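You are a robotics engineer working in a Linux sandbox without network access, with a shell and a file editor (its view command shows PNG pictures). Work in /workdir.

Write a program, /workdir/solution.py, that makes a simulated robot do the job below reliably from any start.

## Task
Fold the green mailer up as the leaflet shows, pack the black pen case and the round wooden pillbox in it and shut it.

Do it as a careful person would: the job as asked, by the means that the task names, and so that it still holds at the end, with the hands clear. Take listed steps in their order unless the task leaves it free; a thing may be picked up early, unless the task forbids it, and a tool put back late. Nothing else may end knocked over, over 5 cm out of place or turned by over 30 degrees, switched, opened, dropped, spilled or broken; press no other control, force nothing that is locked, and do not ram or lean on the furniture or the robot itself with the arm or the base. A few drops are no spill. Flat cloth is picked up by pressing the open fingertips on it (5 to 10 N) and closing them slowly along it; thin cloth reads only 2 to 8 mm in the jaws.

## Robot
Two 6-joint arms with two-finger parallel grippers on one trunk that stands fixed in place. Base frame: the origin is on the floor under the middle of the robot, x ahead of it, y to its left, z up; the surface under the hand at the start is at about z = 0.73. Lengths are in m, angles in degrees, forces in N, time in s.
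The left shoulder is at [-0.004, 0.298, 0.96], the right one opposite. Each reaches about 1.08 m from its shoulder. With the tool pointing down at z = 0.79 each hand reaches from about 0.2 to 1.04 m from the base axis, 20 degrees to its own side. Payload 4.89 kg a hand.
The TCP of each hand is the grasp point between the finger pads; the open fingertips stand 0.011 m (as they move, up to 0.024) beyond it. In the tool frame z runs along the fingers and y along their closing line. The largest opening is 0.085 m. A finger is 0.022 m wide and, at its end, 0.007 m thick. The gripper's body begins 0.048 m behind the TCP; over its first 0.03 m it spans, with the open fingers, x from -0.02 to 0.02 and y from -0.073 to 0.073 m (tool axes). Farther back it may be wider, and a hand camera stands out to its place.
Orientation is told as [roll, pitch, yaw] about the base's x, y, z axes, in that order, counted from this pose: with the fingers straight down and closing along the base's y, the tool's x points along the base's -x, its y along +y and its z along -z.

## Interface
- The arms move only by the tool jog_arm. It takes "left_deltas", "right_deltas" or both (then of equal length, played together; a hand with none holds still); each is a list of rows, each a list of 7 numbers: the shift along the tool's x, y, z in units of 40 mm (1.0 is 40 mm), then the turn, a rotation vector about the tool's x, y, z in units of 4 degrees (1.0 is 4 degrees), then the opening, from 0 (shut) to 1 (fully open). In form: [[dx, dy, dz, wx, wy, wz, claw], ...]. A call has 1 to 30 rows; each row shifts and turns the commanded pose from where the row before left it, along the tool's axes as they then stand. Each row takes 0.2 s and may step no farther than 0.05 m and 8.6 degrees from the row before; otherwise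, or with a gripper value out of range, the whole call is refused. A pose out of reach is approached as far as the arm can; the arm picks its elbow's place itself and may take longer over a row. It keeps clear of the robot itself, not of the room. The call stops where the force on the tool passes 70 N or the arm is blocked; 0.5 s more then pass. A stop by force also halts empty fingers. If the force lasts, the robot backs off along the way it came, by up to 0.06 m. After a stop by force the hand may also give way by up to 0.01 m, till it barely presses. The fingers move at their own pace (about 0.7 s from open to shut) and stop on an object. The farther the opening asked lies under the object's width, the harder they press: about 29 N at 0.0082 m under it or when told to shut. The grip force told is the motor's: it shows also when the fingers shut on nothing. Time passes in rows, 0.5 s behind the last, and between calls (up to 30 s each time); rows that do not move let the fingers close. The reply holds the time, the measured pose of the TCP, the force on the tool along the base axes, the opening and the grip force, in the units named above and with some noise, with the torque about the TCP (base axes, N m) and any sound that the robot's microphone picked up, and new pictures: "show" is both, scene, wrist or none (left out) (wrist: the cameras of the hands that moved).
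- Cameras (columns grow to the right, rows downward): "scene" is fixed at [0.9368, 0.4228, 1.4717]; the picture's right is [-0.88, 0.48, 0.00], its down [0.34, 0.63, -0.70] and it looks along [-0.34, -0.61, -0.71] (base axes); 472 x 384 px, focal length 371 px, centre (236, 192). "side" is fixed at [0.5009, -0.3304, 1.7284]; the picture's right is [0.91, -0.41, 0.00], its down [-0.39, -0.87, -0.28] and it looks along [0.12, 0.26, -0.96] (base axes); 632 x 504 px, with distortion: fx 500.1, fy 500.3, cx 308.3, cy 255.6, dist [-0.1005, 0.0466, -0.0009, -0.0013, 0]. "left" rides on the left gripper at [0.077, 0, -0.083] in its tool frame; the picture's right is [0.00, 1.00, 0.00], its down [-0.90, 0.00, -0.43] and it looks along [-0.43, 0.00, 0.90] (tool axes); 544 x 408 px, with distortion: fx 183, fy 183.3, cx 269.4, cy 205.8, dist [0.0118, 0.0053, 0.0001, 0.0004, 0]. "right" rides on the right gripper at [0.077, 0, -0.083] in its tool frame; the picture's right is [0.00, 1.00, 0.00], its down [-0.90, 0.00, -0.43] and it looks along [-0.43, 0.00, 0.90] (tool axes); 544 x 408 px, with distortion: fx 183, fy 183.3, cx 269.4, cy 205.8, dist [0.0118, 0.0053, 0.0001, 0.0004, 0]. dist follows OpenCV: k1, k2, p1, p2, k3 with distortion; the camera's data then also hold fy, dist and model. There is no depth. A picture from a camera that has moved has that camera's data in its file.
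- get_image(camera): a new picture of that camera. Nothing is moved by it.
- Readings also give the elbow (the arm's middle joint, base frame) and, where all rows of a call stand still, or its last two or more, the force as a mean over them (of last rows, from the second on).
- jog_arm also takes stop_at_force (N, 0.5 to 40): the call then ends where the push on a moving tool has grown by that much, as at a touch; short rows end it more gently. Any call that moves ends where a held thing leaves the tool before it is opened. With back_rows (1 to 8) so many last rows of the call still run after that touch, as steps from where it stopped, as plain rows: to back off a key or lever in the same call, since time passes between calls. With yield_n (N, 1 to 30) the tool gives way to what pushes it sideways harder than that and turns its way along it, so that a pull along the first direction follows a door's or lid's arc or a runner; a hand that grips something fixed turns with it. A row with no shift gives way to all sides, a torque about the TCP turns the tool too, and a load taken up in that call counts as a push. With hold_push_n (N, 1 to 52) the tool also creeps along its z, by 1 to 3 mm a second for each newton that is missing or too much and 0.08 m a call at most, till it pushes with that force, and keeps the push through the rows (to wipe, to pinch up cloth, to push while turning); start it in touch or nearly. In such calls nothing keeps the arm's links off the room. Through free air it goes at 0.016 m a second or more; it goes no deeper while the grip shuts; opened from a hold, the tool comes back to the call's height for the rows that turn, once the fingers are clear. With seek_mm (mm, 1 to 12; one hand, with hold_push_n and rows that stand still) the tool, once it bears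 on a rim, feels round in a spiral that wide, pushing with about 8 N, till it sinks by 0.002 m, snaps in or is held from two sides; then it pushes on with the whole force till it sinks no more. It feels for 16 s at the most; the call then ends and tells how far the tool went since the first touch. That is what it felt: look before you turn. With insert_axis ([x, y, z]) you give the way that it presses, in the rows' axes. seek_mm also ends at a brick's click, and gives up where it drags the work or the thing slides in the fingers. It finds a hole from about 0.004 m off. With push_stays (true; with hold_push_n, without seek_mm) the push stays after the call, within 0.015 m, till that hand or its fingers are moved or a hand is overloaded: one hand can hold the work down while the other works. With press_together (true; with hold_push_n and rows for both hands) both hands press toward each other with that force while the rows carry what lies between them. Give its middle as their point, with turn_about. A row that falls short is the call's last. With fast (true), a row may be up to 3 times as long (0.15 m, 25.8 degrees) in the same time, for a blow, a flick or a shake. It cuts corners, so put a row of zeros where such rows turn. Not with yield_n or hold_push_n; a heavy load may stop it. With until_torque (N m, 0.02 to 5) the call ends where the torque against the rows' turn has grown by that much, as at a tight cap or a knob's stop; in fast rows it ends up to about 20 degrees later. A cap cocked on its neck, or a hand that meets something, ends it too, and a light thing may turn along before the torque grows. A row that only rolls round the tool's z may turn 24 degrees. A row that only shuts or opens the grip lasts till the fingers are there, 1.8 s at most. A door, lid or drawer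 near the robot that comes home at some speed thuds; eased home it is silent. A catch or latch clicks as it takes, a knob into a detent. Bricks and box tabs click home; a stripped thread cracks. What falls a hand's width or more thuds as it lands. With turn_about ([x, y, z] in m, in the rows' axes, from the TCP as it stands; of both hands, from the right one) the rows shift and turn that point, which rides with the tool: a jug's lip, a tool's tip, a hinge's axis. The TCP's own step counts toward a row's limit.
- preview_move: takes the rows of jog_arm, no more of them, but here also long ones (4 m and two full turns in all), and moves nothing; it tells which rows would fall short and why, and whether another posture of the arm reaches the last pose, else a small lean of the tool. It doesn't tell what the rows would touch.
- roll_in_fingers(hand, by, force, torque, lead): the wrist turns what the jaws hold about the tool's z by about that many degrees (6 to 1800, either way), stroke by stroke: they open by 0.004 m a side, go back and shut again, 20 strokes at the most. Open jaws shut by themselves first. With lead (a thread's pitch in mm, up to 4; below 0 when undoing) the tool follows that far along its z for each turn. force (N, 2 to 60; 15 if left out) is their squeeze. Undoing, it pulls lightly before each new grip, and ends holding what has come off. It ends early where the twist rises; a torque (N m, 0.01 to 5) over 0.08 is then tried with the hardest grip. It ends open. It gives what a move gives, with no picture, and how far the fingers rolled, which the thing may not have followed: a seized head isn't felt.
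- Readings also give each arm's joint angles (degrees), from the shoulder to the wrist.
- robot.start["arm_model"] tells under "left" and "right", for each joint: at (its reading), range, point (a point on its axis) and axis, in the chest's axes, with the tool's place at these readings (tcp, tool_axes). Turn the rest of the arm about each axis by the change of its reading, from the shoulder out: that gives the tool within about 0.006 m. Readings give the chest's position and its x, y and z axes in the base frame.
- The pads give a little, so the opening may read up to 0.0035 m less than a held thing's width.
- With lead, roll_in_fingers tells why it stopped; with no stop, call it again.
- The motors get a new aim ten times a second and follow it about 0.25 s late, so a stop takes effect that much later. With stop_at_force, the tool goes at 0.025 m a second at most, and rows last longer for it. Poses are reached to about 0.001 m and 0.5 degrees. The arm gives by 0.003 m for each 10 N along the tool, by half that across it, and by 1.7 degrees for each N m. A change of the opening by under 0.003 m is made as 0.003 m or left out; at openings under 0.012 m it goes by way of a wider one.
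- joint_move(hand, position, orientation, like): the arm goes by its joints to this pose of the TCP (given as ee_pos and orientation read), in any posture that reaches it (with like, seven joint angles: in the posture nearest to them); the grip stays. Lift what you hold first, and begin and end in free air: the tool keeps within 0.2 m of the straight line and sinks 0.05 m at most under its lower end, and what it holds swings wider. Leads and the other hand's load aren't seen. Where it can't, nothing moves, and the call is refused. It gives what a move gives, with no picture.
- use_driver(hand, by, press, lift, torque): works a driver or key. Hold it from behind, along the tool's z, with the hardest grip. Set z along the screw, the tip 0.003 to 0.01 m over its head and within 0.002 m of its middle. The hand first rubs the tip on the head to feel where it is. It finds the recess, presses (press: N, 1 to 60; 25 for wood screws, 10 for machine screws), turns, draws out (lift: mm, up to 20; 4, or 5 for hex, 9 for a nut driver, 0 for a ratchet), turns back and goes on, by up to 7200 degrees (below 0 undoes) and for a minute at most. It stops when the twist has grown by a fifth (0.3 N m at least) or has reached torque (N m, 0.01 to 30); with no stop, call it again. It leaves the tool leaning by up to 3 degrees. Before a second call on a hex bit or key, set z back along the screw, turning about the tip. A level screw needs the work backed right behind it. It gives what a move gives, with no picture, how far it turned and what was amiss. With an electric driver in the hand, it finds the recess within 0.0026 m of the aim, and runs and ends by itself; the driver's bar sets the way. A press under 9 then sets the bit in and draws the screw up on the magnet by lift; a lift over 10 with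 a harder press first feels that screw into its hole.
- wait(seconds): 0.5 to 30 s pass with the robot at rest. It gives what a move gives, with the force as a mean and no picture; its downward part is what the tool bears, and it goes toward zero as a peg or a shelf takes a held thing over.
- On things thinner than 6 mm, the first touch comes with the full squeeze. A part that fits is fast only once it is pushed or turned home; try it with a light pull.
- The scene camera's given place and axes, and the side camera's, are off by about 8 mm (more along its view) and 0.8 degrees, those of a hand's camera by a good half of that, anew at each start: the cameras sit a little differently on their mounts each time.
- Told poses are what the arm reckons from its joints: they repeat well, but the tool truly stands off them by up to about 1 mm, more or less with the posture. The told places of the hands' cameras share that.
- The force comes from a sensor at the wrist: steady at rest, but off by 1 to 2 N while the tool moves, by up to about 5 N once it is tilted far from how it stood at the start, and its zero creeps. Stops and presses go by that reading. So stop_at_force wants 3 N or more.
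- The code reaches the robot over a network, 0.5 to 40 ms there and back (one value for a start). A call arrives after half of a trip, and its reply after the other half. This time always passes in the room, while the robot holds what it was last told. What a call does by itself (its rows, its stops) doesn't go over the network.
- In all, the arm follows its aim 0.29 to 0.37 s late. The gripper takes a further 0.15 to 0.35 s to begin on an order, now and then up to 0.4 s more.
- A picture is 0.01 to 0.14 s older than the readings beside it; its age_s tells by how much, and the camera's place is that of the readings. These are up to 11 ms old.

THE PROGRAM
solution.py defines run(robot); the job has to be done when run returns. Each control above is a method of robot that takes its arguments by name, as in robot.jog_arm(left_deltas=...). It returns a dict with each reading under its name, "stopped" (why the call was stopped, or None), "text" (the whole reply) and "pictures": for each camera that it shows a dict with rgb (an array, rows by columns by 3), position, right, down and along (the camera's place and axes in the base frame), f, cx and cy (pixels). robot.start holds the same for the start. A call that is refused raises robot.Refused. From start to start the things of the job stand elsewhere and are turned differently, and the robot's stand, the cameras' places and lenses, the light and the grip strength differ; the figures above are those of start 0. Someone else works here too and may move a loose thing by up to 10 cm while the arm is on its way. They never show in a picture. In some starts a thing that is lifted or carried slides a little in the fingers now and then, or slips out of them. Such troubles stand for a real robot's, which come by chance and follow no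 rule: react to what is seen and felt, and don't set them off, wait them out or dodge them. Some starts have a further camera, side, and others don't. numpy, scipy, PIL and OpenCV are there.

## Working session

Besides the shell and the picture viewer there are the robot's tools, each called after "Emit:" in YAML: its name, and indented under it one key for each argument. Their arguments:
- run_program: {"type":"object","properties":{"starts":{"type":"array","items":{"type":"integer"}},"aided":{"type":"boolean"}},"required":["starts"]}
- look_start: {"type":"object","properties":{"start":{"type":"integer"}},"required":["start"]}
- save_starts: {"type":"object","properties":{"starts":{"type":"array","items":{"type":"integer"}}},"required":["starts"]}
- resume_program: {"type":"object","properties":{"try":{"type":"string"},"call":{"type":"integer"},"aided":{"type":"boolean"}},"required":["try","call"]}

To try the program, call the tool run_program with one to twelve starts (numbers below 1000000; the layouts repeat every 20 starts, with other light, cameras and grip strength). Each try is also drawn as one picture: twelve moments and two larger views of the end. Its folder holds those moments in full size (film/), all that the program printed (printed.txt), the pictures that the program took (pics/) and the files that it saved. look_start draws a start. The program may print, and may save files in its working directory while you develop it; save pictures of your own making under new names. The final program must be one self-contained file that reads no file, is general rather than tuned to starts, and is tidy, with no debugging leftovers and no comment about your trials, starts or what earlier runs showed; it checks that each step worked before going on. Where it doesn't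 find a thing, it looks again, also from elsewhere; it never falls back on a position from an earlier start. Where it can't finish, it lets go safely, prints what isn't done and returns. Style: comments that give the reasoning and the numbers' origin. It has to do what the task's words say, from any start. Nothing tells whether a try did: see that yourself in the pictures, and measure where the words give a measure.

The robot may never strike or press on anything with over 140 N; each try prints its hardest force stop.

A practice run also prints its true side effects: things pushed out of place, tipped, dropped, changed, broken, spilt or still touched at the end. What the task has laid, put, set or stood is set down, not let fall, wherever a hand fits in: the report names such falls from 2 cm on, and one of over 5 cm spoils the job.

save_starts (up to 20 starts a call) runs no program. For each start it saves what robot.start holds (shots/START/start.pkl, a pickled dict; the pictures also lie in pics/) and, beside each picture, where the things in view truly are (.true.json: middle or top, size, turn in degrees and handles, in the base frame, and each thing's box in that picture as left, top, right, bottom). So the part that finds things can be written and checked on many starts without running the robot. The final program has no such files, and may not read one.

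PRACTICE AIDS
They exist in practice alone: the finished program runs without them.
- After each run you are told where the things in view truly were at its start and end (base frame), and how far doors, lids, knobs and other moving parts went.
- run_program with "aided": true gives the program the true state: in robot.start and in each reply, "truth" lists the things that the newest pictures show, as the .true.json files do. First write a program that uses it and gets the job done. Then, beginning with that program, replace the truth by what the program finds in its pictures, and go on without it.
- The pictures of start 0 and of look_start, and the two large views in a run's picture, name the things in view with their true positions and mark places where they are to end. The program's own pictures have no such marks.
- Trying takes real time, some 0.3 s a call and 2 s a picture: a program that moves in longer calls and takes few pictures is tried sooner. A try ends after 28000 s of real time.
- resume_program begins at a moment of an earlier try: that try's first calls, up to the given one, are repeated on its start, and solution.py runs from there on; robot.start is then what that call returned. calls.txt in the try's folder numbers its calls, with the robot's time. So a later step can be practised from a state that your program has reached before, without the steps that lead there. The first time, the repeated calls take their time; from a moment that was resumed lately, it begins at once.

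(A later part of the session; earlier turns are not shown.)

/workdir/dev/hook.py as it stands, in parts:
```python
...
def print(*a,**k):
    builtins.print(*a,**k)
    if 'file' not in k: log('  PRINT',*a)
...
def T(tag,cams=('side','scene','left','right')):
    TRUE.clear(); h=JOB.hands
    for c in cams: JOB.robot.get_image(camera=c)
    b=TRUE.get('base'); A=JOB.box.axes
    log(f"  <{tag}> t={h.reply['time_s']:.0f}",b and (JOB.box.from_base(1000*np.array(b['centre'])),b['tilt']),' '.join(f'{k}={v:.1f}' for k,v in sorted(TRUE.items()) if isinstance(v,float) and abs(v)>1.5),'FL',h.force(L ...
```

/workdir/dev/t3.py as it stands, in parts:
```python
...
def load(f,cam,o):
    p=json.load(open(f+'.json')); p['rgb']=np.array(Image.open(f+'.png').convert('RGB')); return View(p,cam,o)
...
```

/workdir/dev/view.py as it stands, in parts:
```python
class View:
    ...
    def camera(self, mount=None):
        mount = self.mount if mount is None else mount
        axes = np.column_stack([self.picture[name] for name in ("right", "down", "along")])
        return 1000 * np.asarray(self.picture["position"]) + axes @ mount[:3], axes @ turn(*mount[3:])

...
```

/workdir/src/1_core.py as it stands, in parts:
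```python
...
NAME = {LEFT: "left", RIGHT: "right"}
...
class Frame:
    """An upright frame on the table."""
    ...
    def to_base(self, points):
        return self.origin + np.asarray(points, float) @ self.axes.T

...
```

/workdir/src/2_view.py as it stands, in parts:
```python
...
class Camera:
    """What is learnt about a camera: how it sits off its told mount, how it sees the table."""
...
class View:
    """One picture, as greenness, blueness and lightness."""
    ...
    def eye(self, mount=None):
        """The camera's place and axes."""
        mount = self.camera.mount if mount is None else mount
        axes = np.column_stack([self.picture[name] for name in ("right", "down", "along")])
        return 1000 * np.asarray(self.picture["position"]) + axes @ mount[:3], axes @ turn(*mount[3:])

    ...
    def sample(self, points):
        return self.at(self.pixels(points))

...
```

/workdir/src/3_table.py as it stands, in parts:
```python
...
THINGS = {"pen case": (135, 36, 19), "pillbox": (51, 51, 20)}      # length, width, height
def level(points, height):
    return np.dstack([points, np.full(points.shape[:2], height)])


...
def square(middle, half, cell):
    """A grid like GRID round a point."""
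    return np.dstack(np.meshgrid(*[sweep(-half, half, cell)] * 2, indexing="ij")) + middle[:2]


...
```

```bash
cd /workdir; for s in 121 125; do echo == $s; awk '/^9 /{on=1} on' runs/050_start$s/log.txt | cut -c1-210 | sed -E 's/array|[()]//g; s/ +/ /g' | head -70; done; echo; cat runs/050_start123/printed.txt | tail; cat runs/050_start123/log.txt | tail -8 | cut -c1-200; tail -5 runs/050_start123/calls.txt | cut -c1-200; ls runs/050_start123
```

```text
== 121
9 pack the pen case
 #240 t=462.9 FL [ 0.2 0.9 -0.7] FR [-0.1 -0.1 0.3] o=0.0,0.0 self.hands.move{side: [self.aloftself.hands.aim[side]] fo
 #241 t=463.9 FL [ 1.1 0.9 -0.7] FR [0.2 0.1 0. ] o=0.0,0.0 self.hands.move{side: [self.reachableside, frame.poseside
 #242 t=467.4 FL [ 1.4 1.2 -0.6] FR [0.3 0.4 0.5] o=0.0,66.5 self.hands.move{side: [self.alofthover, hover]}
 find pen case 0.73 [409.4, -41.4], -7 true [408.5, -38.9, 9. ], -7, 0
 #245 t=470.4 FL [ 1.3 0.9 -0.5] FR [0.1 0.4 0. ] o=0.0,66.5 return self.hands.move{side: poses}, **options
 #246 t=472.0 FL [ 1.4 1. -0.4] FR [0. 0.3 0.3] o=0.0,66.5 return self.hands.move{side: poses}, **options
 >> 474.1 heard: crack
 #247 t=474.1 FL [ 1.4 1.3 -0.4] FR [-0. -1.5 4.4] o=0.0,31.9 return self.hands.move{side: poses}, **options
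 !! FAILED the pen case is not between the fingers ['pack:self.fetchname', 'fetch:carry*[atthing.origin, axes, 0] * 4', 'carry:raise Failedf"the {name} is not between']
 <failed> t=474 [ 0.9, -1. , 1. ], 0 beL=89.5 feR=89.5 flap=56.7 lid=-18.1 outR=89.6 topL=88.5 wingL=87.6 FL [ 1.4 1.3 -0.4] FR [-0. -1.5 4.4] o=0.0,31.9
 #252 t=476.5 FL [ 0.9 0.9 -0.4] FR [ 0.1 0.5 -0.6] o=0.0,31.9 self.hands.move{side: [tcp, axes, opening] * 3 + [back, s
 PRINT Trying again: the pen case is not between the fingers.
 #253 t=479.4 FL [-0.1 1.5 -0.4] FR [-0.1 0. 0.3] o=0.0,0.0 self.hands.move{side: [self.reachableside, frame.poseside
 [look] t=480 [539. -58. 270.7] q=0.83 err=[ 1. -1.] 0.3 tilt=0 | beL=90 beR=90 feR=90 flap=57 inL=91 inR=86 lid=-18 outL=90 outR=90 topL=88 topR=94 wingL=88 wingR=89
 #257 t=481.5 FL [ 0. 1.5 -0.5] FR [ 0.2 -0.3 0.3] o=0.0,0.0 self.hands.move{side: [self.aloftself.hands.aim[side]] fo
 #258 t=482.6 FL [ 1.3 1.3 -0.4] FR [-0.2 0.3 0.5] o=0.0,0.0 self.hands.move{side: [self.reachableside, frame.poseside
 #259 t=486.0 FL [ 0.5 1.6 -0.6] FR [0. 0.2 0.2] o=0.0,66.0 self.hands.move{side: [self.alofthover, hover]}
 find pen case 0.72 [409.5, -42.8], -10 true [408.5, -40.8, 9. ], -7, 0
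 #262 t=489.1 FL [ 0.7 1.6 -0.4] FR [-0.3 0.6 0.3] o=0.0,66.0 return self.hands.move{side: poses}, **options
 #263 t=490.7 FL [ 0.8 1.6 -0.3] FR [-0.3 0.6 0.5] o=0.0,66.0 return self.hands.move{side: poses}, **options
 #264 t=492.7 FL [ 0.8 1.7 -0.4] FR [0. 0. 0.7] o=0.0,31.6 return self.hands.move{side: poses}, **options
 !! FAILED the pen case is not between the fingers ['pack:self.fetchname', 'fetch:carry*[atthing.origin, axes, 0] * 4', 'carry:raise Failedf"the {name} is not between']
 <failed> t=493 [ 1., -1., 1.], 0 feR=89.5 flap=56.7 lid=-18.1 outR=89.6 topL=88.5 wingL=87.6 FL [ 0.8 1.7 -0.4] FR [0. 0. 0.7] o=0.0,31.6
 #269 t=495.2 FL [ 0.5 1.4 -0.3] FR [-0. -0.2 -0.3] o=0.0,31.6 self.hands.move{side: [tcp, axes, opening] * 3 + [back, s
 PRINT Trying again: the pen case is not between the fingers.
 #270 t=498.2 FL [0.4 1.6 0.1] FR [ 0.5 -0.2 -0.3] o=0.0,0.0 self.hands.move{side: [self.reachableside, frame.poseside
 [look] t=499 [539. -58.2 270.7] q=0.82 err=[ 0.8 -1.1] 0.3 tilt=0 | beL=90 beR=90 feR=90 flap=57 inL=91 inR=86 lid=-18 outL=90 outR=90 topL=88 topR=94 wingL=88 wingR=89
 #274 t=500.3 FL [0.4 1.6 0.1] FR [ 0.3 0.2 -0.3] o=0.0,0.0 self.hands.move{side: [self.aloftself.hands.aim[side]] fo
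 #275 t=501.5 FL [ 1. 1.7 -0.8] FR [ 0.3 0.1 -0.6] o=0.0,0.0 self.hands.move{side: [self.reachableside, frame.poseside
 #276 t=504.9 FL [ 0.9 1.3 -0.4] FR [-0.1 0.1 0.5] o=0.0,66.5 self.hands.move{side: [self.alofthover, hover]}
 find pen case 0.78 [409.3, -43.2], -12 true [410.3, -42.2, 9. ], -10, 0
 #279 t=508.0 FL [ 0.5 1.5 -0.5] FR [-0.2 0.7 0. ] o=0.0,66.5 return self.hands.move{side: poses}, **options
 #280 t=509.6 FL [ 0.5 1.4 -0.6] FR [-0.3 0.1 0.9] o=0.0,66.5 return self.hands.move{side: poses}, **options
 #281 t=511.9 FL [ 0.1 1.3 -0.8] FR [-0.4 0. 0.8] o=0.0,31.6 return self.hands.move{side: poses}, **options
 !! FAILED the pen case is not between the fingers ['pack:self.fetchname', 'fetch:carry*[atthing.origin, axes, 0] * 4', 'carry:raise Failedf"the {name} is not between']
 <failed> t=512 [ 0.8, -1.1, 1. ], 0 feR=89.5 flap=56.7 lid=-18.1 outR=89.6 topL=88.5 wingL=87.6 FL [ 0.1 1.3 -0.8] FR [-0.4 0. 0.8] o=0.0,31.6
 #286 t=514.4 FL [ 0.8 1.7 -0.6] FR [-0.2 0.4 -0.8] o=0.0,31.9 self.hands.move{side: [tcp, axes, opening] * 3 + [back, s
 PRINT Given up: the pen case is not between the fingers. Not done: pack the pen case; pack the pillbox; shut the lid.
== 125
9 pack the pen case
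 #229 t=456.1 FL [ 0.4 0.8 -0.2] FR [-1. 0.1 0.1] o=0.0,0.0 self.hands.move{side: [self.aloftself.hands.aim[side]] fo
 #230 t=457.2 FL [ 0.5 -0.4 0.2] FR [-1. 0. 0.] o=0.0,0.0 self.hands.move{side: [self.reachableside, frame.poseside
 #231 t=460.1 FL [ 0.9 -0.2 -0.2] FR [-0. -0.6 0.5] o=0.0,65.5 self.hands.move{side: [self.alofthover, hover]}
 find pen case 0.80 [428.1, 43.5], 35 true [432.1, 44. , 9. ], 35, 0
 #234 t=463.2 FL [ 1.1 -0.2 -0.4] FR [-0.1 -0.8 0.5] o=0.0,65.5 return self.hands.move{side: poses}, **options
 #235 t=464.9 FL [ 0.9 -0.3 -0.2] FR [-0. -0.3 0.8] o=0.0,65.5 return self.hands.move{side: poses}, **options
 >> 467.2 heard: crack
 #236 t=467.2 FL [ 1. -0.2 -0.1] FR [ 0.3 -0.1 1.3] o=0.0,31.6 return self.hands.move{side: poses}, **options
 !! FAILED the pen case is not between the fingers ['pack:self.fetchname', 'fetch:carry*[atthing.origin, axes, 0] * 4', 'carry:raise Failedf"the {name} is not between']
 <failed> t=467 [ 0.6, -2.4, 1. ], 0 beL=89.5 beR=89.5 flap=56.6 inL=91.1 lid=-18.7 outL=89.6 outR=89.6 topL=88.2 topR=93.4 wingL=88.0 FL [ 1. -0.2 -0.1] FR [ 0.3 -0.1 1.3] o=0.0,31.6
 #241 t=469.8 FL [ 0.5 -0.5 0. ] FR [ 0.2 -0.5 0.1] o=0.0,31.3 self.hands.move{side: [tcp, axes, opening] * 3 + [back, s
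 PRINT Trying again: the pen case is not between the fingers.
 #242 t=472.1 FL [1.4 1.6 0.9] FR [ 0.1 -0.1 -0.1] o=0.0,0.0 self.hands.move{side: [self.reachableside, frame.poseside
 [look] t=473 [601.4 -63.3 -89.3] q=0.86 err=[ 0.6 -2.4] 0.3 tilt=0 | beL=90 beR=90 feR=90 flap=57 inL=91 inR=86 lid=-19 outL=90 outR=90 topL=88 topR=93 wingL=88 wingR=90
 #246 t=474.3 FL [1.3 1.7 1.1] FR [ 0.3 -0. 0. ] o=0.0,0.0 self.hands.move{side: [self.aloftself.hands.aim[side]] fo
 #247 t=475.4 FL [0.8 1.8 0.4] FR [-0.2 -0.2 0. ] o=0.0,0.0 self.hands.move{side: [self.reachableside, frame.poseside
 #248 t=478.3 FL [0.7 1.2 1.1] FR [ 0.1 -0.7 0.4] o=0.0,66.4 self.hands.move{side: [self.alofthover, hover]}
 find pen case 0.85 [426.7, 46.1], 35 true [430.2, 45.6, 9. ], 36, 0
 #251 t=481.5 FL [0.4 0.3 1.3] FR [-0. -0.5 0.3] o=0.0,66.4 return self.hands.move{side: poses}, **options
 #252 t=483.2 FL [0.5 0.2 1.3] FR [-0.1 -0.5 0.6] o=0.0,66.4 return self.hands.move{side: poses}, **options
 #253 t=485.3 FL [0.5 0.4 1.6] FR [-0.2 -0.6 0.8] o=0.0,31.3 return self.hands.move{side: poses}, **options
 !! FAILED the pen case is not between the fingers ['pack:self.fetchname', 'fetch:carry*[atthing.origin, axes, 0] * 4', 'carry:raise Failedf"the {name} is not between']
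 <failed> t=485 [ 0.6, -2.4, 1. ], 0 beR=89.5 flap=56.6 inL=91.1 lid=-18.7 outL=89.6 outR=89.6 topL=88.2 topR=93.4 wingL=88.0 FL [0.5 0.4 1.6] FR [-0.2 -0.6 0.8] o=0.0,31.3
 #258 t=488.3 FL [1.1 0.8 1.4] FR [-0.3 -1.2 -0.4] o=0.0,31.9 self.hands.move{side: [tcp, axes, opening] * 3 + [back, s
 PRINT Trying again: the pen case is not between the fingers.
 #259 t=490.6 FL [0.3 0.7 1.3] FR [-0.7 0.3 -0.5] o=0.0,31.3 self.hands.move{side: [self.reachableside, frame.poseside
 [look] t=492 [601.3 -63.3 -89.4] q=0.80 err=[ 0.6 -2.3] 0.4 tilt=0 | beL=90 beR=90 feR=90 flap=57 inL=91 inR=86 lid=-19 outL=90 outR=90 topL=88 topR=93 wingL=88 wingR=90
 #263 t=492.8 FL [0. 0.5 1.3] FR [-0.6 0.2 -0.3] o=0.0,31.3 self.hands.move{side: [self.aloftself.hands.aim[side]] fo
 #264 t=493.9 FL [0.5 0.4 0.6] FR [-0.5 0.1 -0.4] o=0.0,31.3 self.hands.move{side: [self.reachableside, frame.poseside
 >> 496.8 heard: thud
 #265 t=496.8 FL [1.5 0.8 0.4] FR [ 0.2 -0.4 0.8] o=0.0,66.1 self.hands.move{side: [self.alofthover, hover]}
 find pen case 0.42 None true [211.4, 62.4, 9. ], 87, 0
 #268 t=499.9 FL [1.4 0.7 0.4] FR [ 0.3 -0.5 0.3] o=0.0,66.1 self.hands.move{side: [self.aloftself.hands.aim[side]] fo
 #269 t=502.1 FL [-0.4 0. 0.7] FR [-0.1 -1.2 0.3] o=0.0,0.0 self.hands.move{side: [self.reachableside, frame.poseside
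 find pen case 0.42 None true [211.4, 62.4, 9. ], 87, 0
 find pen case 0.58 [213.3, 60.4], 83 true [211.4, 62.4, 9. ], 87, 0
 #273 t=505.5 FL [-0.1 0. 0.9] FR [-0.2 -0.4 0.2] o=0.0,0.0 self.hands.move{side: [self.aloftself.hands.aim[side]] fo
 #274 t=506.6 FL [1.8 0.9 0.2] FR [-0.1 -0.4 0. ] o=0.0,0.0 self.hands.move{side: [self.reachableside, frame.poseside
 #275 t=508.3 FL [1.7 0.7 1.3] FR [-0.1 -0.2 0.6] o=0.0,66.4 self.hands.move{side: [self.alofthover, hover]}
 find pen case 0.72 [210.4, 64.9], 89 true [211.4, 62.4, 9. ], 87, 0
 #278 t=511.4 FL [1.6 0.7 1.3] FR [-0.2 0. 0.4] o=0.0,66.4 return self.hands.move{side: poses}, **options
 #279 t=513.1 FL [1.7 0.6 1.2] FR [ 0.1 -0.3 0.4] o=0.0,66.4 return self.hands.move{side: poses}, **options
 #280 t=515.4 FL [1.5 0.5 1.2] FR [ 0.1 -0.5 0.4] o=0.0,31.3 return self.hands.move{side: poses}, **options
 !! FAILED the pen case is not between the fingers ['pack:self.fetchname', 'fetch:carry*[atthing.origin, axes, 0] * 4', 'carry:raise Failedf"the {name} is not between']
 <failed> t=515 [ 0.6, -2.3, 1. ], 0 B=89.6 F=89.0 beR=89.5 feR=89.5 flap=56.6 inR=86.0 lid=-18.7 outR=89.6 topL=88.2 topR=93.4 wingL=88.0 wingR=89.5 FL [1.5 0.5 1.2] FR [ 0.1 -0.5 0.4] o=0.0,31.3
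 #285 t=518.0 FL [1.5 0.3 0.9] FR [-0. -0.7 -1. ] o=0.0,31.9 self.hands.move{side: [tcp, axes, opening] * 3 + [back, s
 PRINT Given up: the pen case is not between the fingers. Not done: pack the pen case; pack the pillbox; shut the lid.

      #17 t=22.1 FL [-0.3 -0.8  0. ] FR [-0.9  0.1  0.3] o=0.0,0.0 self.hands.move({RIGHT: [(tcp + 130 * UP, axes, 0), (tcp + 3
   >> 24.3 stopped in row 2 (right hand): the force on the tool changed by as much as was asked; the commanded pose now l
      #18 t=24.3 FL [ 0.  -0.8 -0.3] FR [-0.9  0.5  1.4] o=0.0,0.0 self.hands.move({RIGHT: [(tcp - 30 * UP, axes, 0)]}, stop_at
      #19 t=26.1 FL [ 0.  -0.8 -0.1] FR [-0.5  0.3 -0.5] o=0.0,0.0 self.hands.move({side: [self.aloft(self.hands.aim[side])] fo
  table [548.   -0.3 -90. ] [-768.3  631.6] 480 mounts [ 2.6 -1.5  5.9 -0.  -0.   0.4] [ 0.4 -3.6  5.  -0.  -0.5 -0.4]
   pen case [ 888. -360.  114.] ([0.892, -0.365, 0.739], 115.0)
   pillbox [ 628. -360.    0.] ([0.627, -0.365, 0.74], 109.0)
1 fold up the front and back walls
15 19.9 s get_image
16 20.0 s get_image
17 22.1 s jog_arm
18 24.3 s jog_arm
19 26.1 s jog_arm
calls.txt
film
film.png
log.txt
pics
printed.txt
solution.py
```

```bash
cd /workdir; grep -v '^      #' runs/050_start127/log.txt | sed -E 's/array|[()]//g; s/\| .*//; s/ +/ /g' | awk '/^0 /{on=1} /^1 /{on=0} /^9 /{on=1} on' | cut -c1-200 | head -60
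```

```text
0 find the mailer
 find pen case 0.61 [357.5, -66.7], 89 true [363.7, -65.2, 9. ], -88, 0
 find pillbox 0.73 [ 234.7, -208.2], 65 true [ 236.9, -208.2, 10. ], -88, 0
 [look] t=20 [674.3 -63.6 -65.2] q=0.98 err=[ 0.3 -0.5] 0.2 tilt=0 
 >> 23.9 stopped in row 2 right hand: the force on the tool changed by as much as was asked; the commanded pose now l
 table [495.7 -3.3 -90.4] [-820.5 579.9] 456 mounts [-1.8 -0.6 2.1 0.3 -0.5 0.1] [ 3. -1.1 5.3 -0.1 -0.2 0.2]
 pen case [ 764. -416. 24.] [0.768, -0.421, 0.739], 27.0
 pillbox [ 584. -364. 0.] [0.585, -0.366, 0.74], 27.0
9 pack the pen case
 find pen case 0.42 None true [474. , 44.8, 9. ], -78, 0
 find pen case 0.42 None true [474. , 44.8, 9. ], -78, 0
 find pen case 0.52 [468.1, 42.3], -69 true [474. , 44.8, 9. ], -78, 0
 find pen case 0.42 None true [474. , 44.8, 9. ], -78, 0
 find pen case 0.48 [-8.6, 74.6], -3 true [-415.8, 545.2, 133. ], -15, 0
 find pen case 0.42 None true [474. , 44.8, 9. ], -78, 0
 find pen case 0.56 [473. , 45.1], -81 true [474. , 44.8, 9. ], -78, 0
 find pen case 0.42 None true [474. , 44.8, 9. ], -78, 0
 find pen case 0.44 [-384.3, 186.8], 87 true [474. , 44.8, 9. ], -78, 0
 find pen case 0.42 None true [-415.8, 545.2, 133. ], -15, 0
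 find pen case 0.42 None true [-415.8, 545.2, 133. ], -15, 0
 find pen case 0.42 None true [-415.8, 545.2, 133. ], -15, 0
 find pen case 0.54 [470.9, 37.3], -75 true [-415.8, 545.2, 133. ], -15, 0
 find pen case 0.42 None true [474. , 44.8, 9. ], -78, 0
 !! FAILED the pen case was not found ['pack:self.fetchname', 'fetch:thing, side, axes, stowed = self.over_th', 'over_thing:raise Failedf"the {name} was not found"']
 <failed> t=563 [-0.8, -2.3, 1. ], 0 beL=89.5 feL=89.5 flap=56.5 inL=90.5 lid=-18.0 outL=89.6 topL=88.9 wingL=88.0 FL [-0.4 -0.8 0.5] FR [0.1 0.2 0.2] o=0.0,66.4
 PRINT Trying again: the pen case was not found.
 [look] t=569 [597.6 24.9 -74.7] q=0.83 err=[ 0.4 -1.8] -0.3 tilt=0 
 find pen case 0.42 None true [475.1, 46.7, 9. ], -78, 0
 find pen case 0.42 None true [475.1, 46.7, 9. ], -78, 0
 find pen case 0.51 [466.4, 49. ], -75 true [475.1, 46.7, 9. ], -78, 0
 find pen case 0.42 None true [475.1, 46.7, 9. ], -78, 0
 find pen case 0.42 None true [-416.1, 544.6, 133. ], -15, 0
 find pen case 0.60 [474.1, 46.9], -75 true [-416.1, 544.6, 133. ], -15, 0
 find pen case 0.42 None true [475.1, 46.7, 9. ], -78, 0
 find pen case 0.45 [-383.5, 186.3], 87 true [475.1, 46.7, 9. ], -78, 0
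 find pen case 0.42 None true [-416.1, 544.6, 133. ], -15, 0
 find pen case 0.42 None true [-416.1, 544.6, 133. ], -15, 0
 find pen case 0.42 None true [-416.1, 544.6, 133. ], -15, 0
 find pen case 0.42 None true [-416.1, 544.6, 133. ], -15, 0
 !! FAILED the pen case was not found ['pack:self.fetchname', 'fetch:thing, side, axes, stowed = self.over_th', 'over_thing:raise Failedf"the {name} was not found"']
 <failed> t=619 [ 0.4, -1.8, 1. ], 0 outR=89.6 topR=92.7 wingR=88.1 FL [ 0.5 -0.7 0.2] FR [-0. 0.3 0.1] o=0.0,0.0
 PRINT Trying again: the pen case was not found.
 [look] t=623 [597.5 24.9 -74.6] q=0.84 err=[ 0.5 -1.7] -0.4 tilt=0 
 find pen case 0.42 None true [475.1, 46.3, 9. ], -78, 0
 find pen case 0.42 None true [475.1, 46.3, 9. ], -78, 0
 find pen case 0.51 [469.3, 43.8], -69 true [475.1, 46.3, 9. ], -78, 0
 find pen case 0.42 None true [475.1, 46.3, 9. ], -78, 0
 find pen case 0.42 [-7.4, 75.2], -3 true [-415.5, 545.1, 133. ], -15, 0
 find pen case 0.42 None true [475.1, 46.3, 9. ], -78, 0
 find pen case 0.54 [474.2, 46.5], -75 true [475.1, 46.3, 9. ], -78, 0
 find pen case 0.42 None true [475.1, 46.3, 9. ], -78, 0
 find pen case 0.45 [-383.3, 186.8], 87 true [475.1, 46.3, 9. ], -78, 0
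 find pen case 0.42 None true [-415.5, 545.1, 133. ], -15, 0
 find pen case 0.42 None true [-415.5, 545.1, 133. ], -15, 0
 find pen case 0.42 None true [-415.5, 545.1, 133. ], -15, 0
 find pen case 0.42 None true [-415.5, 545.1, 133. ], -15, 0
 !! FAILED the pen case was not found ['pack:self.fetchname', 'fetch:thing, side, axes, stowed = self.over_th', 'over_thing:raise Failedf"the {name} was not found"']
 <failed> t=680 [ 0.5, -1.7, 1. ], 0 outR=89.6 topR=92.7 wingR=88.1 FL [ 0.4 -0.4 0.7] FR [-0.3 -0. 0.1] o=0.0,0.0
 PRINT Given up: the pen case was not found. Not done: pack the pen case; pack the pillbox; shut the lid.
```

```bash
cd /workdir; cat dev/t8.py; cat dev/dry.py | head -70; for r in 049_start117 049_start119 049_start122 049_start124 050_start126 050_start128; do echo $r; awk '/^9 /{on=1} /^11 /{on=0} on' runs/$r/log.txt | grep -o 'o=[0-9.,]*' | uniq | tr '\n' ' '; echo; done; free -g; nproc
```

```text
# show the finds of a run: t8.py RUN index...
import pickle,sys,glob
for f in sorted(glob.glob('/workdir/src/[123]_*.py')): exec(open(f).read())
d=glob.glob(f'/workdir/runs/{sys.argv[1]}*')[0]
L,cams=pickle.load(open(d+'/looks.pkl','rb')); F=pickle.load(open(d+'/finds.pkl','rb')); C=[]
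for s in NAME: c=Camera(); c.mount,c.table=cams[s]; C.append(c)
rows=[]
for i in map(int,sys.argv[2:]):
    name,pics,floor,t=F[i]; views=[View(p,C[k],0) for k,p in pics]; grid=square(1000*np.array(t['centre']),130,1)
    r=find_thing(views,name,square(1000*np.array(t['centre']),130,1.5),floor); print(name,find_thing.score,r and r.place,t['centre'],t['yaw'])
    ims=[cv2.remap(v.picture['rgb'],np.float32(v.pixels(level(grid,floor+THINGS[name][2]))),None,1)[:,:,::-1] for v in views]
    ims+=[np.zeros_like(ims[0])]*(2-len(ims))+[cv2.cvtColor(cv2.resize(np.uint8(255*find_thing.like),ims[0].shape[:2]),8)]
    rows.append(np.hstack([cv2.convertScaleAbs(i,alpha=1.6) for i in ims]))
cv2.imwrite('/workdir/m0.png',cv2.resize(np.vstack(rows),None,fx=1.5,fy=1.5))
# kinematic dry run from survey checkpoints, no vision; reports reach margins, wall, hand/arm gaps and hand-thing gaps per step
import pickle,sys,glob,time,traceback
sys.path.insert(0,'/workdir/dev'); import geo,reach
for f in sorted(glob.glob('/workdir/src/[0-9]_*.py')): exec(compile(open(f).read(),f,'exec'))
np.set_printoptions(precision=0,suppress=True,linewidth=200)
def restore(job,d):
    F=lambda p:p and Frame(*p[1:])
    job.box=F(d['box']); job.folds=d['folds']; job.things={k:F(v) for k,v in d['things'].items()}; job.opener,job.creaser=d['roles']
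    job.table=Table.__new__(Table); job.table.frame=F(d['table'][0]); job.table.ends,job.table.depth=d['table'][1:3]; job.table.gaps=np.float32(d['table'][3]); job.table.top=d['table'][4]
def tgap(P,name,F):
    l,w,h=THINGS[name]; Q=F.from_base(P); dz=np.maximum(Q[:,2]-h,0)
    d=np.maximum(np.hypot(Q[:,0],Q[:,1])-w/2,0) if name=='pillbox' else np.hypot(np.maximum(abs(Q[:,0])-l/2,0),np.maximum(abs(Q[:,1])-w/2,0))
    return np.hypot(d,dz).min()
class Fake:
    class Refused(Exception): pass
    def __init__(s,start):
        s.start=start; s.t=0; s.P={}; s.bad={}; s.q={}; s.held={LEFT:3,RIGHT:3}; s.skip=None
        for side,n in NAME.items(): s.P[side]=[1000*np.array(start[n+'_ee_pos']),Rotation.from_euler('xyz',start[n+'_orientation'],degrees=True).as_matrix()@DOWN,85]
    def reply(s,stopped=None):
        r={'stopped':stopped,'text':'click, click','time_s':s.t}
        for side,n in NAME.items():
            p,R,w=s.P[side]; r[n+'_ee_pos']=p/1000; r[n+'_orientation']=Rotation.from_matrix(R@DOWN).as_euler('xyz',degrees=True); r[n+'_opening']=max(w,s.held[side])/1000; r[n+'_wrist_force']=[0,0,0]
        return r
    def wait(s,seconds): s.t+=seconds; return s.reply()
    def note(s,k,v):
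        if v<s.bad.get(k,(1e9,))[0]: s.bad[k]=(v,[f.lineno for f in traceback.extract_stack() if 'job' in f.filename and f.name not in('go','attempt','move','station','home')][-2:])
    def jog_arm(s,left_deltas=None,right_deltas=None,**k):
        n=len(left_deltas or right_deltas); s.t+=0.2*n+0.5; names=[f.name for f in traceback.extract_stack()]
        for side in NAME: s.held[side]=9 if 'roll_side' in names and (right_deltas if side>0 else left_deltas) else THINGS[s.skip][1] if 'carry' in names else 3
        for i in range(n):
            for side,d in ((LEFT,left_deltas),(RIGHT,right_deltas)):
                if d:
                    p,R,w=s.P[side]; r=np.array(d[i]); assert np.linalg.norm(r[:3])*40<50 and np.linalg.norm(r[3:6])*4<8.6 and 0<=r[6]<=1
                    s.P[side]=[p+R@r[:3]*40,R@turn(*r[3:6]*4),r[6]*85]
                    if 'carry' in names and 'stop_at_force' in k and s.P[side][0][2]<730+8+21: return s.reply(f'row {i+1} as was asked')
            if i%2==0 or i==n-1:
                for side,d in ((LEFT,left_deltas),(RIGHT,right_deltas)):
                    if not d and side in s.q: continue
                    m,s.q[side],_=reach.margins(side,s.P[side],s.q.get(side)); j=min(m,key=m.get)
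                    if m[j]<5: s.note(NAME[side][0]+j,m[j])
                    J=job.table.frame.from_base(wrist_joints(side,s.P[side][0],s.P[side][1][:,2])); v=job.table.ends[1]-64-J[:,0].max()
                    pts=s.P[side][0]+geo.hand_pts(s.P[side][2])[0]@s.P[side][1].T
                    v=min(v,job.table.ends[1]-job.table.frame.from_base(pts)[:,0].max())
                    if v<10: s.note('wall',v)
                    for name,F in THERE.items():
                        if name!=s.skip:
                            g=tgap(pts,name,F)
                            if g<12: s.note(name[:3],g)
                if np.linalg.norm(s.P[1][0]-s.P[-1][0])<260:
                    g=geo.hh(s.P[1],s.P[-1])
                    if g<15: s.note('hh',g)
                g=1000*geo.armgap(reach.ARM[1].links(s.q[1]),reach.ARM[-1].links(s.q[-1]))
                if g<20: s.note('arms',g)
        return s.reply()
def dry(path,first=1):
    global job,THERE,find_thing
    r=Fake(pickle.load(open('/workdir/shots/3/start.pkl','rb'))); job=Job(r); restore(job,pickle.load(open(path+'/ck.pkl','rb'))[first][2])
    job.look=lambda *a,**k:[]; job.views=lambda *a:[]; THERE=dict(job.things); find_thing=lambda v,n,*a:THERE[n]
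    seq=iter([(0,0,0),(0,34,0),(0,-16,0)]); job.in_box=lambda n:(job.review(),next(seq))[1]
    job.rise(); job.review(); out=[]; last=None
    for i,(what,action,creases) in list(enumerate(job.steps()))[first:]:
        job.why=job.gap=None; r.bad={}; r.skip=what[9:] if 'pack' in what else None
        try: job.attempt(action,creases)
        except Failed as e: out.append(f'FAIL {e}'); break
        if i==3: job.folds['back wall']=70
        THERE.pop(r.skip,None)
        where=(*np.round(job.table.frame.from_base(job.box.origin)[:2]).astype(int).tolist(),round(wrap(job.box.yaw-job.table.frame.yaw)))
        s=(f'{where} ' if where!=last else '')+(f'roles {job.opener},{job.creaser} ' if i==1 else '')+(f'gap {job.gap:.0f} ' if job.gap is not None else '')+' '.join(f'{k}:{v[0]:.0f}@{v[1]}' for k,v in r.bad.items()); last=where
        if s: out.append(f'  {i}: '+s)
    return f'{path[-12:]} edge {job.table.frame.place[0]:.0f} wall {job.table.ends[1]:.0f} t={r.t:.0f}\n'+'\n'.join(out)
049_start117
o=0.0,0.0 o=0.0,65.7 o=0.0,35.1 o=0.0,44.4 o=0.0,0.0 o=0.0,80.7 o=0.0,51.6 o=0.0,59.7 o=0.0,0.0 
049_start119
o=0.0,0.0 o=0.0,65.5 o=0.0,35.3 o=0.0,43.9 o=0.0,0.0 o=0.0,81.6 o=0.0,51.6 o=0.0,59.3 o=0.0,0.0 
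049_start122
o=0.0,0.0 o=0.0,66.5 o=0.0,33.6 o=0.0,43.7 o=0.0,0.0 o=0.0,80.7 o=0.0,52.0 o=0.0,59.1 o=0.0,0.0 
049_start124
o=0.0,0.0 o=0.0,66.8 o=0.0,35.2 o=0.0,44.0 o=0.0,0.0 o=0.0,81.2 o=0.0,52.0 o=0.0,59.6 o=0.0,0.0 
050_start126
o=0.0,0.0 o=0.0,66.0 o=0.0,33.7 o=0.0,44.4 o=0.0,0.0 o=0.0,81.3 o=0.0,51.7 o=0.0,59.7 o=0.0,0.0 
050_start128
o=0.0,0.0 o=0.0,66.4 o=0.0,35.2 o=0.0,44.0 o=0.0,0.0 o=0.0,80.8 o=0.0,52.0 o=0.0,51.6 o=0.0,59.6 o=0.0,0.0 
               total        used        free      shared  buff/cache   available
Mem:               3           0           3           0           0           3
Swap:              0           0           0
2
```

View /workdir/runs/050_start127/film.png

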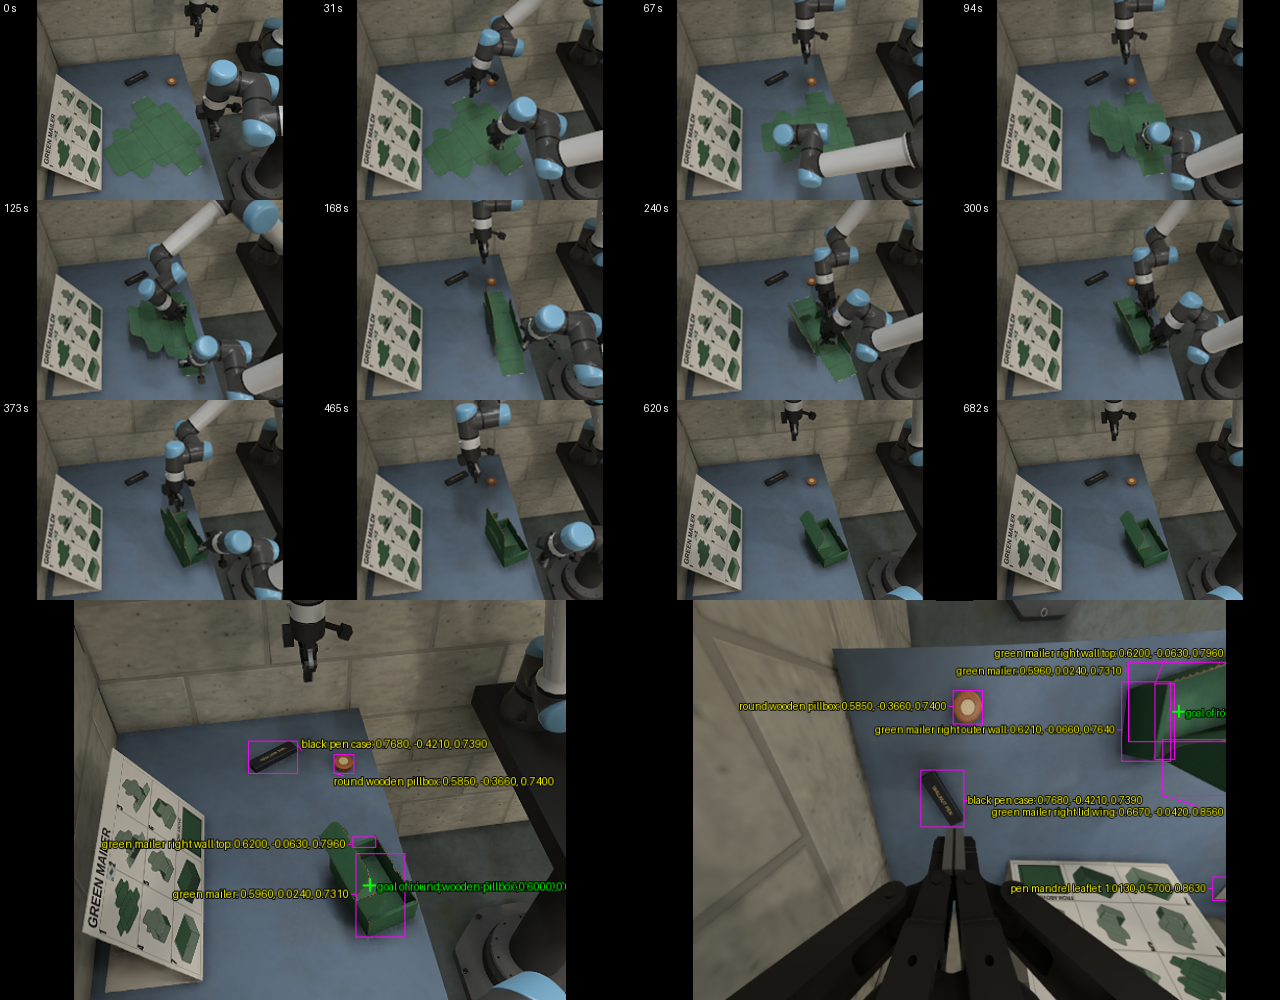

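```bash
cd /workdir; python dev/t8.py 050_start127 2 3 4 5
```

```text
pen case 0.42 None [0.768, -0.421, 0.739] 27.0
pen case 0.42 None [0.768, -0.421, 0.739] 27.0
pen case 0.58105844 [ 765.74566474 -414.23699422   22.5433526 ] [0.768, -0.421, 0.739] 27.0
pen case 0.42 None [0.768, -0.421, 0.739] 27.0
```

View /workdir/m0.png

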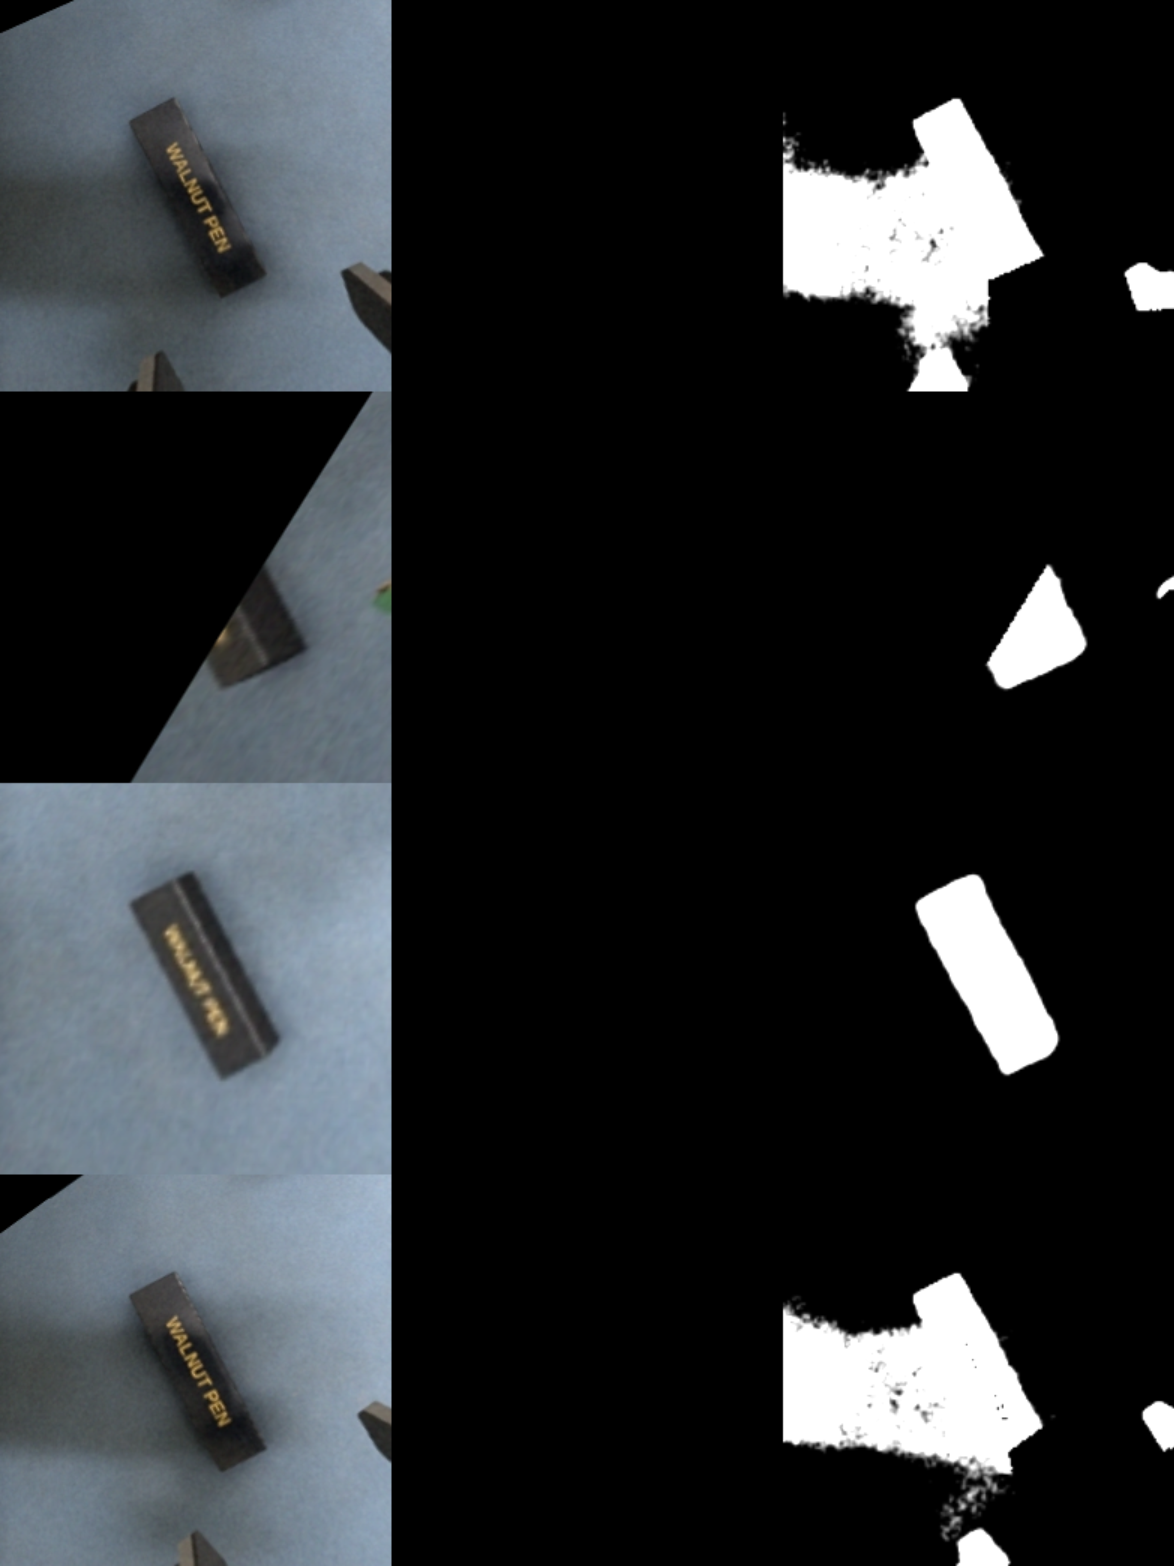

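```bash
cd /workdir; cat > /tmp/s1.py <<'E'
import pickle,sys,glob
for f in sorted(glob.glob('/workdir/src/[123]_*.py')): exec(open(f).read())
np.set_printoptions(precision=2,suppress=True,linewidth=200)
for d in sorted(glob.glob('/workdir/runs/0*')):
    try: L,cams=pickle.load(open(d+'/looks.pkl','rb')); F=pickle.load(open(d+'/finds.pkl','rb'))
    except Exception: continue
    C=[]
    for s in NAME: c=Camera(); c.mount,c.table=cams[s]; C.append(c)
    seen=0
    for i,(name,pics,floor,t) in enumerate(F):
        if not pics or not t or t['centre'][2]>0.75 or len(pics)>1: continue
        k,p=pics[0]; v=View(p,C[k],0); l,w,h=THINGS[name]; T=Frame(*1000*np.array(t['centre'][:2]),floor,t['yaw'])
        if np.linalg.norm(v.eye()[0]-T.origin)>330: continue
        seen+=1
        if seen>5: break
        g=square(np.zeros(3),90,1.5); u,vv=np.moveaxis(g,-1,0); out=np.hypot(u,vv)-w/2 if name=='pillbox' else np.maximum(abs(u)-l/2,abs(vv)-w/2)
        c=v.camera.table-v.sample(T.to_base(level(g,h)))
        a=c[(out<-3)&(out>-9)]; b=c[(out>5)&(out<12)]
        print(d[-12:],i,name[:3],'box' if floor>732 else 'tab','in: blue',np.nanpercentile(a[:,1],[10,50,90]),'dark',np.nanpercentile(a[:,2],[10,50,90]),'| out: blue',np.nanpercentile(b[:,1],[10,50,90]),'dark',np.nanpercentile(b[:,2],[10,50,90]))
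E
python /tmp/s1.py 2>&1 | grep -v Warn
```

```text
046_start120 2 pen tab in: blue [0.09 0.19 0.24] dark [0.15 0.93 1.29] | out: blue [0.   0.02 0.04] dark [0.26 0.62 0.73]
047_start120 0 pen tab in: blue [0.07 0.2  0.24] dark [-0.02  0.75  1.15] | out: blue [-0.    0.03  0.04] dark [0.04 0.46 0.57]
048_start120 0 pen tab in: blue [0.07 0.18 0.23] dark [0.03 0.8  1.17] | out: blue [-0.02  0.01  0.03] dark [0.09 0.5  0.6 ]
048_start120 1 pen box in: blue [0.16 0.22 0.23] dark [-0.74 -0.27  0.37] | out: blue [0.11 0.13 0.16] dark [0.13 0.25 0.93]
048_start120 2 pen box in: blue [0.13 0.18 0.22] dark [-0.07  0.6   0.91] | out: blue [0.1  0.13 0.15] dark [0.14 0.78 1.16]
048_start120 3 pil tab in: blue [0.81 1.04 1.1 ] dark [-0.07  0.15  0.28] | out: blue [-0.01  0.01  0.03] dark [0.08 0.26 0.42]
048_start120 4 pil box in: blue [0.75 0.87 1.03] dark [-0.25 -0.17 -0.06] | out: blue [0.11 0.13 0.17] dark [0.04 0.26 0.63]
049_start117 2 pen tab in: blue [0.09 0.13 0.23] dark [-0.61  0.76  1.17] | out: blue [-0.02  0.    0.03] dark [-0.01  0.2   0.55]
049_start117 3 pen box in: blue [0.19 0.21 0.23] dark [-0.6  -0.15  0.17] | out: blue [0.12 0.13 0.14] dark [-0.01  0.23  0.75]
049_start117 4 pen box in: blue [0.15 0.18 0.21] dark [0.1  0.46 0.67] | out: blue [0.12 0.14 0.16] dark [0.02 0.66 0.93]
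049_start117 5 pil tab in: blue [0.74 1.06 1.14] dark [-0.16  0.17  0.37] | out: blue [-0.01  0.01  0.02] dark [0.02 0.16 0.48]
049_start117 6 pil box in: blue [0.74 0.88 1.02] dark [-0.24 -0.12  0.25] | out: blue [0.12 0.14 0.22] dark [0.03 0.28 0.98]
049_start119 2 pen tab in: blue [0.1  0.18 0.23] dark [-0.64  0.7   1.17] | out: blue [-0.02 -0.    0.02] dark [0.08 0.25 0.63]
049_start119 3 pen box in: blue [0.18 0.21 0.22] dark [-0.29  0.12  0.45] | out: blue [0.11 0.12 0.14] dark [0.16 0.63 0.81]
049_start119 4 pen box in: blue [0.13 0.16 0.19] dark [0.32 0.62 0.8 ] | out: blue [0.12 0.15 0.19] dark [0.19 0.52 0.82]
049_start119 5 pil tab in: blue [0.76 1.02 1.11] dark [-0.08  0.13  0.35] | out: blue [-0.02 -0.    0.03] dark [-0.03  0.11  0.46]
049_start119 6 pil box in: blue [0.7  0.95 1.07] dark [0.01 0.19 0.55] | out: blue [0.1  0.14 0.22] dark [0.29 0.63 1.86]
049_start122 2 pen tab in: blue [0.19 0.21 0.3 ] dark [-0.13  0.78  1.14] | out: blue [0.   0.04 0.06] dark [0.23 0.53 0.77]
049_start122 3 pen box in: blue [0.16 0.19 0.2 ] dark [-0.31  0.16  0.43] | out: blue [0.08 0.1  0.11] dark [0.19 0.57 0.73]
049_start122 4 pen box in: blue [0.12 0.14 0.17] dark [0.3  0.64 0.8 ] | out: blue [0.09 0.12 0.2 ] dark [0.21 0.56 0.87]
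049_start122 5 pil tab in: blue [0.76 1.03 1.1 ] dark [-0.01  0.26  0.38] | out: blue [-0.01  0.    0.03] dark [0.15 0.3  0.49]
049_start122 6 pil box in: blue [0.73 0.9  1.04] dark [-0.06  0.04  0.22] | out: blue [0.08 0.11 0.17] dark [0.19 0.47 1.13]
049_start124 2 pen tab in: blue [0.06 0.14 0.2 ] dark [0.52 0.99 1.16] | out: blue [-0.03 -0.01  0.02] dark [0.07 0.21 0.64]
049_start124 3 pen box in: blue [0.22 0.24 0.25] dark [-0.69 -0.21  0.15] | out: blue [0.14 0.15 0.16] dark [0.07 0.38 0.54]
049_start124 4 pen box in: blue [0.17 0.2  0.23] dark [0.04 0.42 0.61] | out: blue [0.13 0.16 0.18] dark [0.06 0.42 0.72]
049_start124 5 pil tab in: blue [0.99 1.09 1.13] dark [0.08 0.19 0.27] | out: blue [-0.01  0.02  0.05] dark [0.22 0.31 0.47]
049_start124 6 pil box in: blue [0.79 0.93 1.03] dark [-0.19 -0.06  0.22] | out: blue [0.13 0.15 0.19] dark [0.11 0.39 1.17]
050_start121 2 pen tab in: blue [0.21 0.23 0.24] dark [-0.49  0.38  1.26] | out: blue [-0.    0.03  0.06] dark [0.02 0.36 0.63]
050_start121 3 pen tab in: blue [0.19 0.23 0.24] dark [-0.44  0.47  1.31] | out: blue [-0.    0.03  0.07] dark [0.04 0.37 0.64]
050_start121 4 pen tab in: blue [0.19 0.23 0.24] dark [-0.46  0.44  1.19] | out: blue [-0.    0.04  0.07] dark [-0.03  0.31  0.55]
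050_start125 2 pen tab in: blue [0.12 0.21 0.25] dark [0.98 1.09 1.17] | out: blue [-0.    0.01  0.03] dark [0.16 0.41 0.69]
050_start125 3 pen tab in: blue [0.11 0.2  0.23] dark [1.05 1.15 1.21] | out: blue [-0.01  0.01  0.03] dark [0.27 0.49 0.75]
050_start125 4 pen tab in: blue [0.06 0.08 0.12] dark [0.62 0.76 0.79] | out: blue [-0.03 -0.01  0.06] dark [-0.17 -0.1   1.49]
050_start125 7 pen tab in: blue [0.14 0.18 0.21] dark [-0.38  0.51  1.12] | out: blue [-0.02  0.    0.03] dark [-0.01  0.23  0.65]
050_start126 2 pen tab in: blue [0.09 0.15 0.19] dark [-0.37  0.75  1.12] | out: blue [-0.02 -0.    0.02] dark [0.1  0.29 0.64]
050_start126 3 pen box in: blue [0.15 0.17 0.19] dark [-0.49 -0.01  0.38] | out: blue [0.08 0.09 0.11] dark [0.03 0.37 0.57]
050_start126 4 pen box in: blue [0.1  0.13 0.16] dark [0.2  0.56 0.74] | out: blue [0.07 0.12 0.16] dark [0.11 0.61 0.86]
050_start126 5 pil tab in: blue [0.75 1.06 1.12] dark [-0.05  0.22  0.36] | out: blue [-0.02 -0.    0.01] dark [0.09 0.22 0.5 ]
050_start126 6 pil box in: blue [0.72 0.89 1.03] dark [-0.09  0.02  0.23] | out: blue [0.07 0.09 0.16] dark [0.17 0.43 1.16]
050_start127 2 pen tab in: blue [0.1  0.16 0.2 ] dark [0.59 0.92 1.36] | out: blue [-0.02  0.03  0.1 ] dark [0.23 0.41 0.82]
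050_start127 5 pen tab in: blue [0.09 0.18 0.24] dark [0.63 1.09 1.31] | out: blue [-0.01  0.04  0.11] dark [0.12 0.4  0.74]
050_start127 9 pen tab in: blue [0.1  0.16 0.19] dark [0.44 0.77 1.22] | out: blue [-0.01  0.02  0.09] dark [0.17 0.3  0.73]
050_start127 15 pen tab in: blue [0.09 0.17 0.21] dark [0.63 1.09 1.41] | out: blue [-0.01  0.04  0.11] dark [0.22 0.47 0.87]
050_start127 16 pen tab in: blue [0.09 0.16 0.19] dark [0.57 0.93 1.33] | out: blue [-0.01  0.03  0.1 ] dark [0.22 0.4  0.79]
050_start128 2 pen tab in: blue [0.14 0.19 0.22] dark [0.51 1.02 1.36] | out: blue [0.01 0.04 0.08] dark [0.23 0.56 0.88]
050_start128 3 pen box in: blue [0.2  0.22 0.23] dark [-0.54 -0.08  0.2 ] | out: blue [0.11 0.13 0.15] dark [-0.01  0.33  0.89]
050_start128 4 pen box in: blue [0.15 0.18 0.2 ] dark [0.11 0.47 0.68] | out: blue [0.11 0.15 0.19] dark [0.09 0.64 0.97]
050_start128 5 pil tab in: blue [0.76 1.03 1.12] dark [-0.09  0.19  0.41] | out: blue [-0.01  0.01  0.03] dark [0.03 0.19 0.53]
050_start128 6 pil box in: blue [0.75 0.91 1.04] dark [-0.15 -0.02  0.33] | out: blue [0.11 0.14 0.2 ] dark [0.13 0.39 1.2 ]
```

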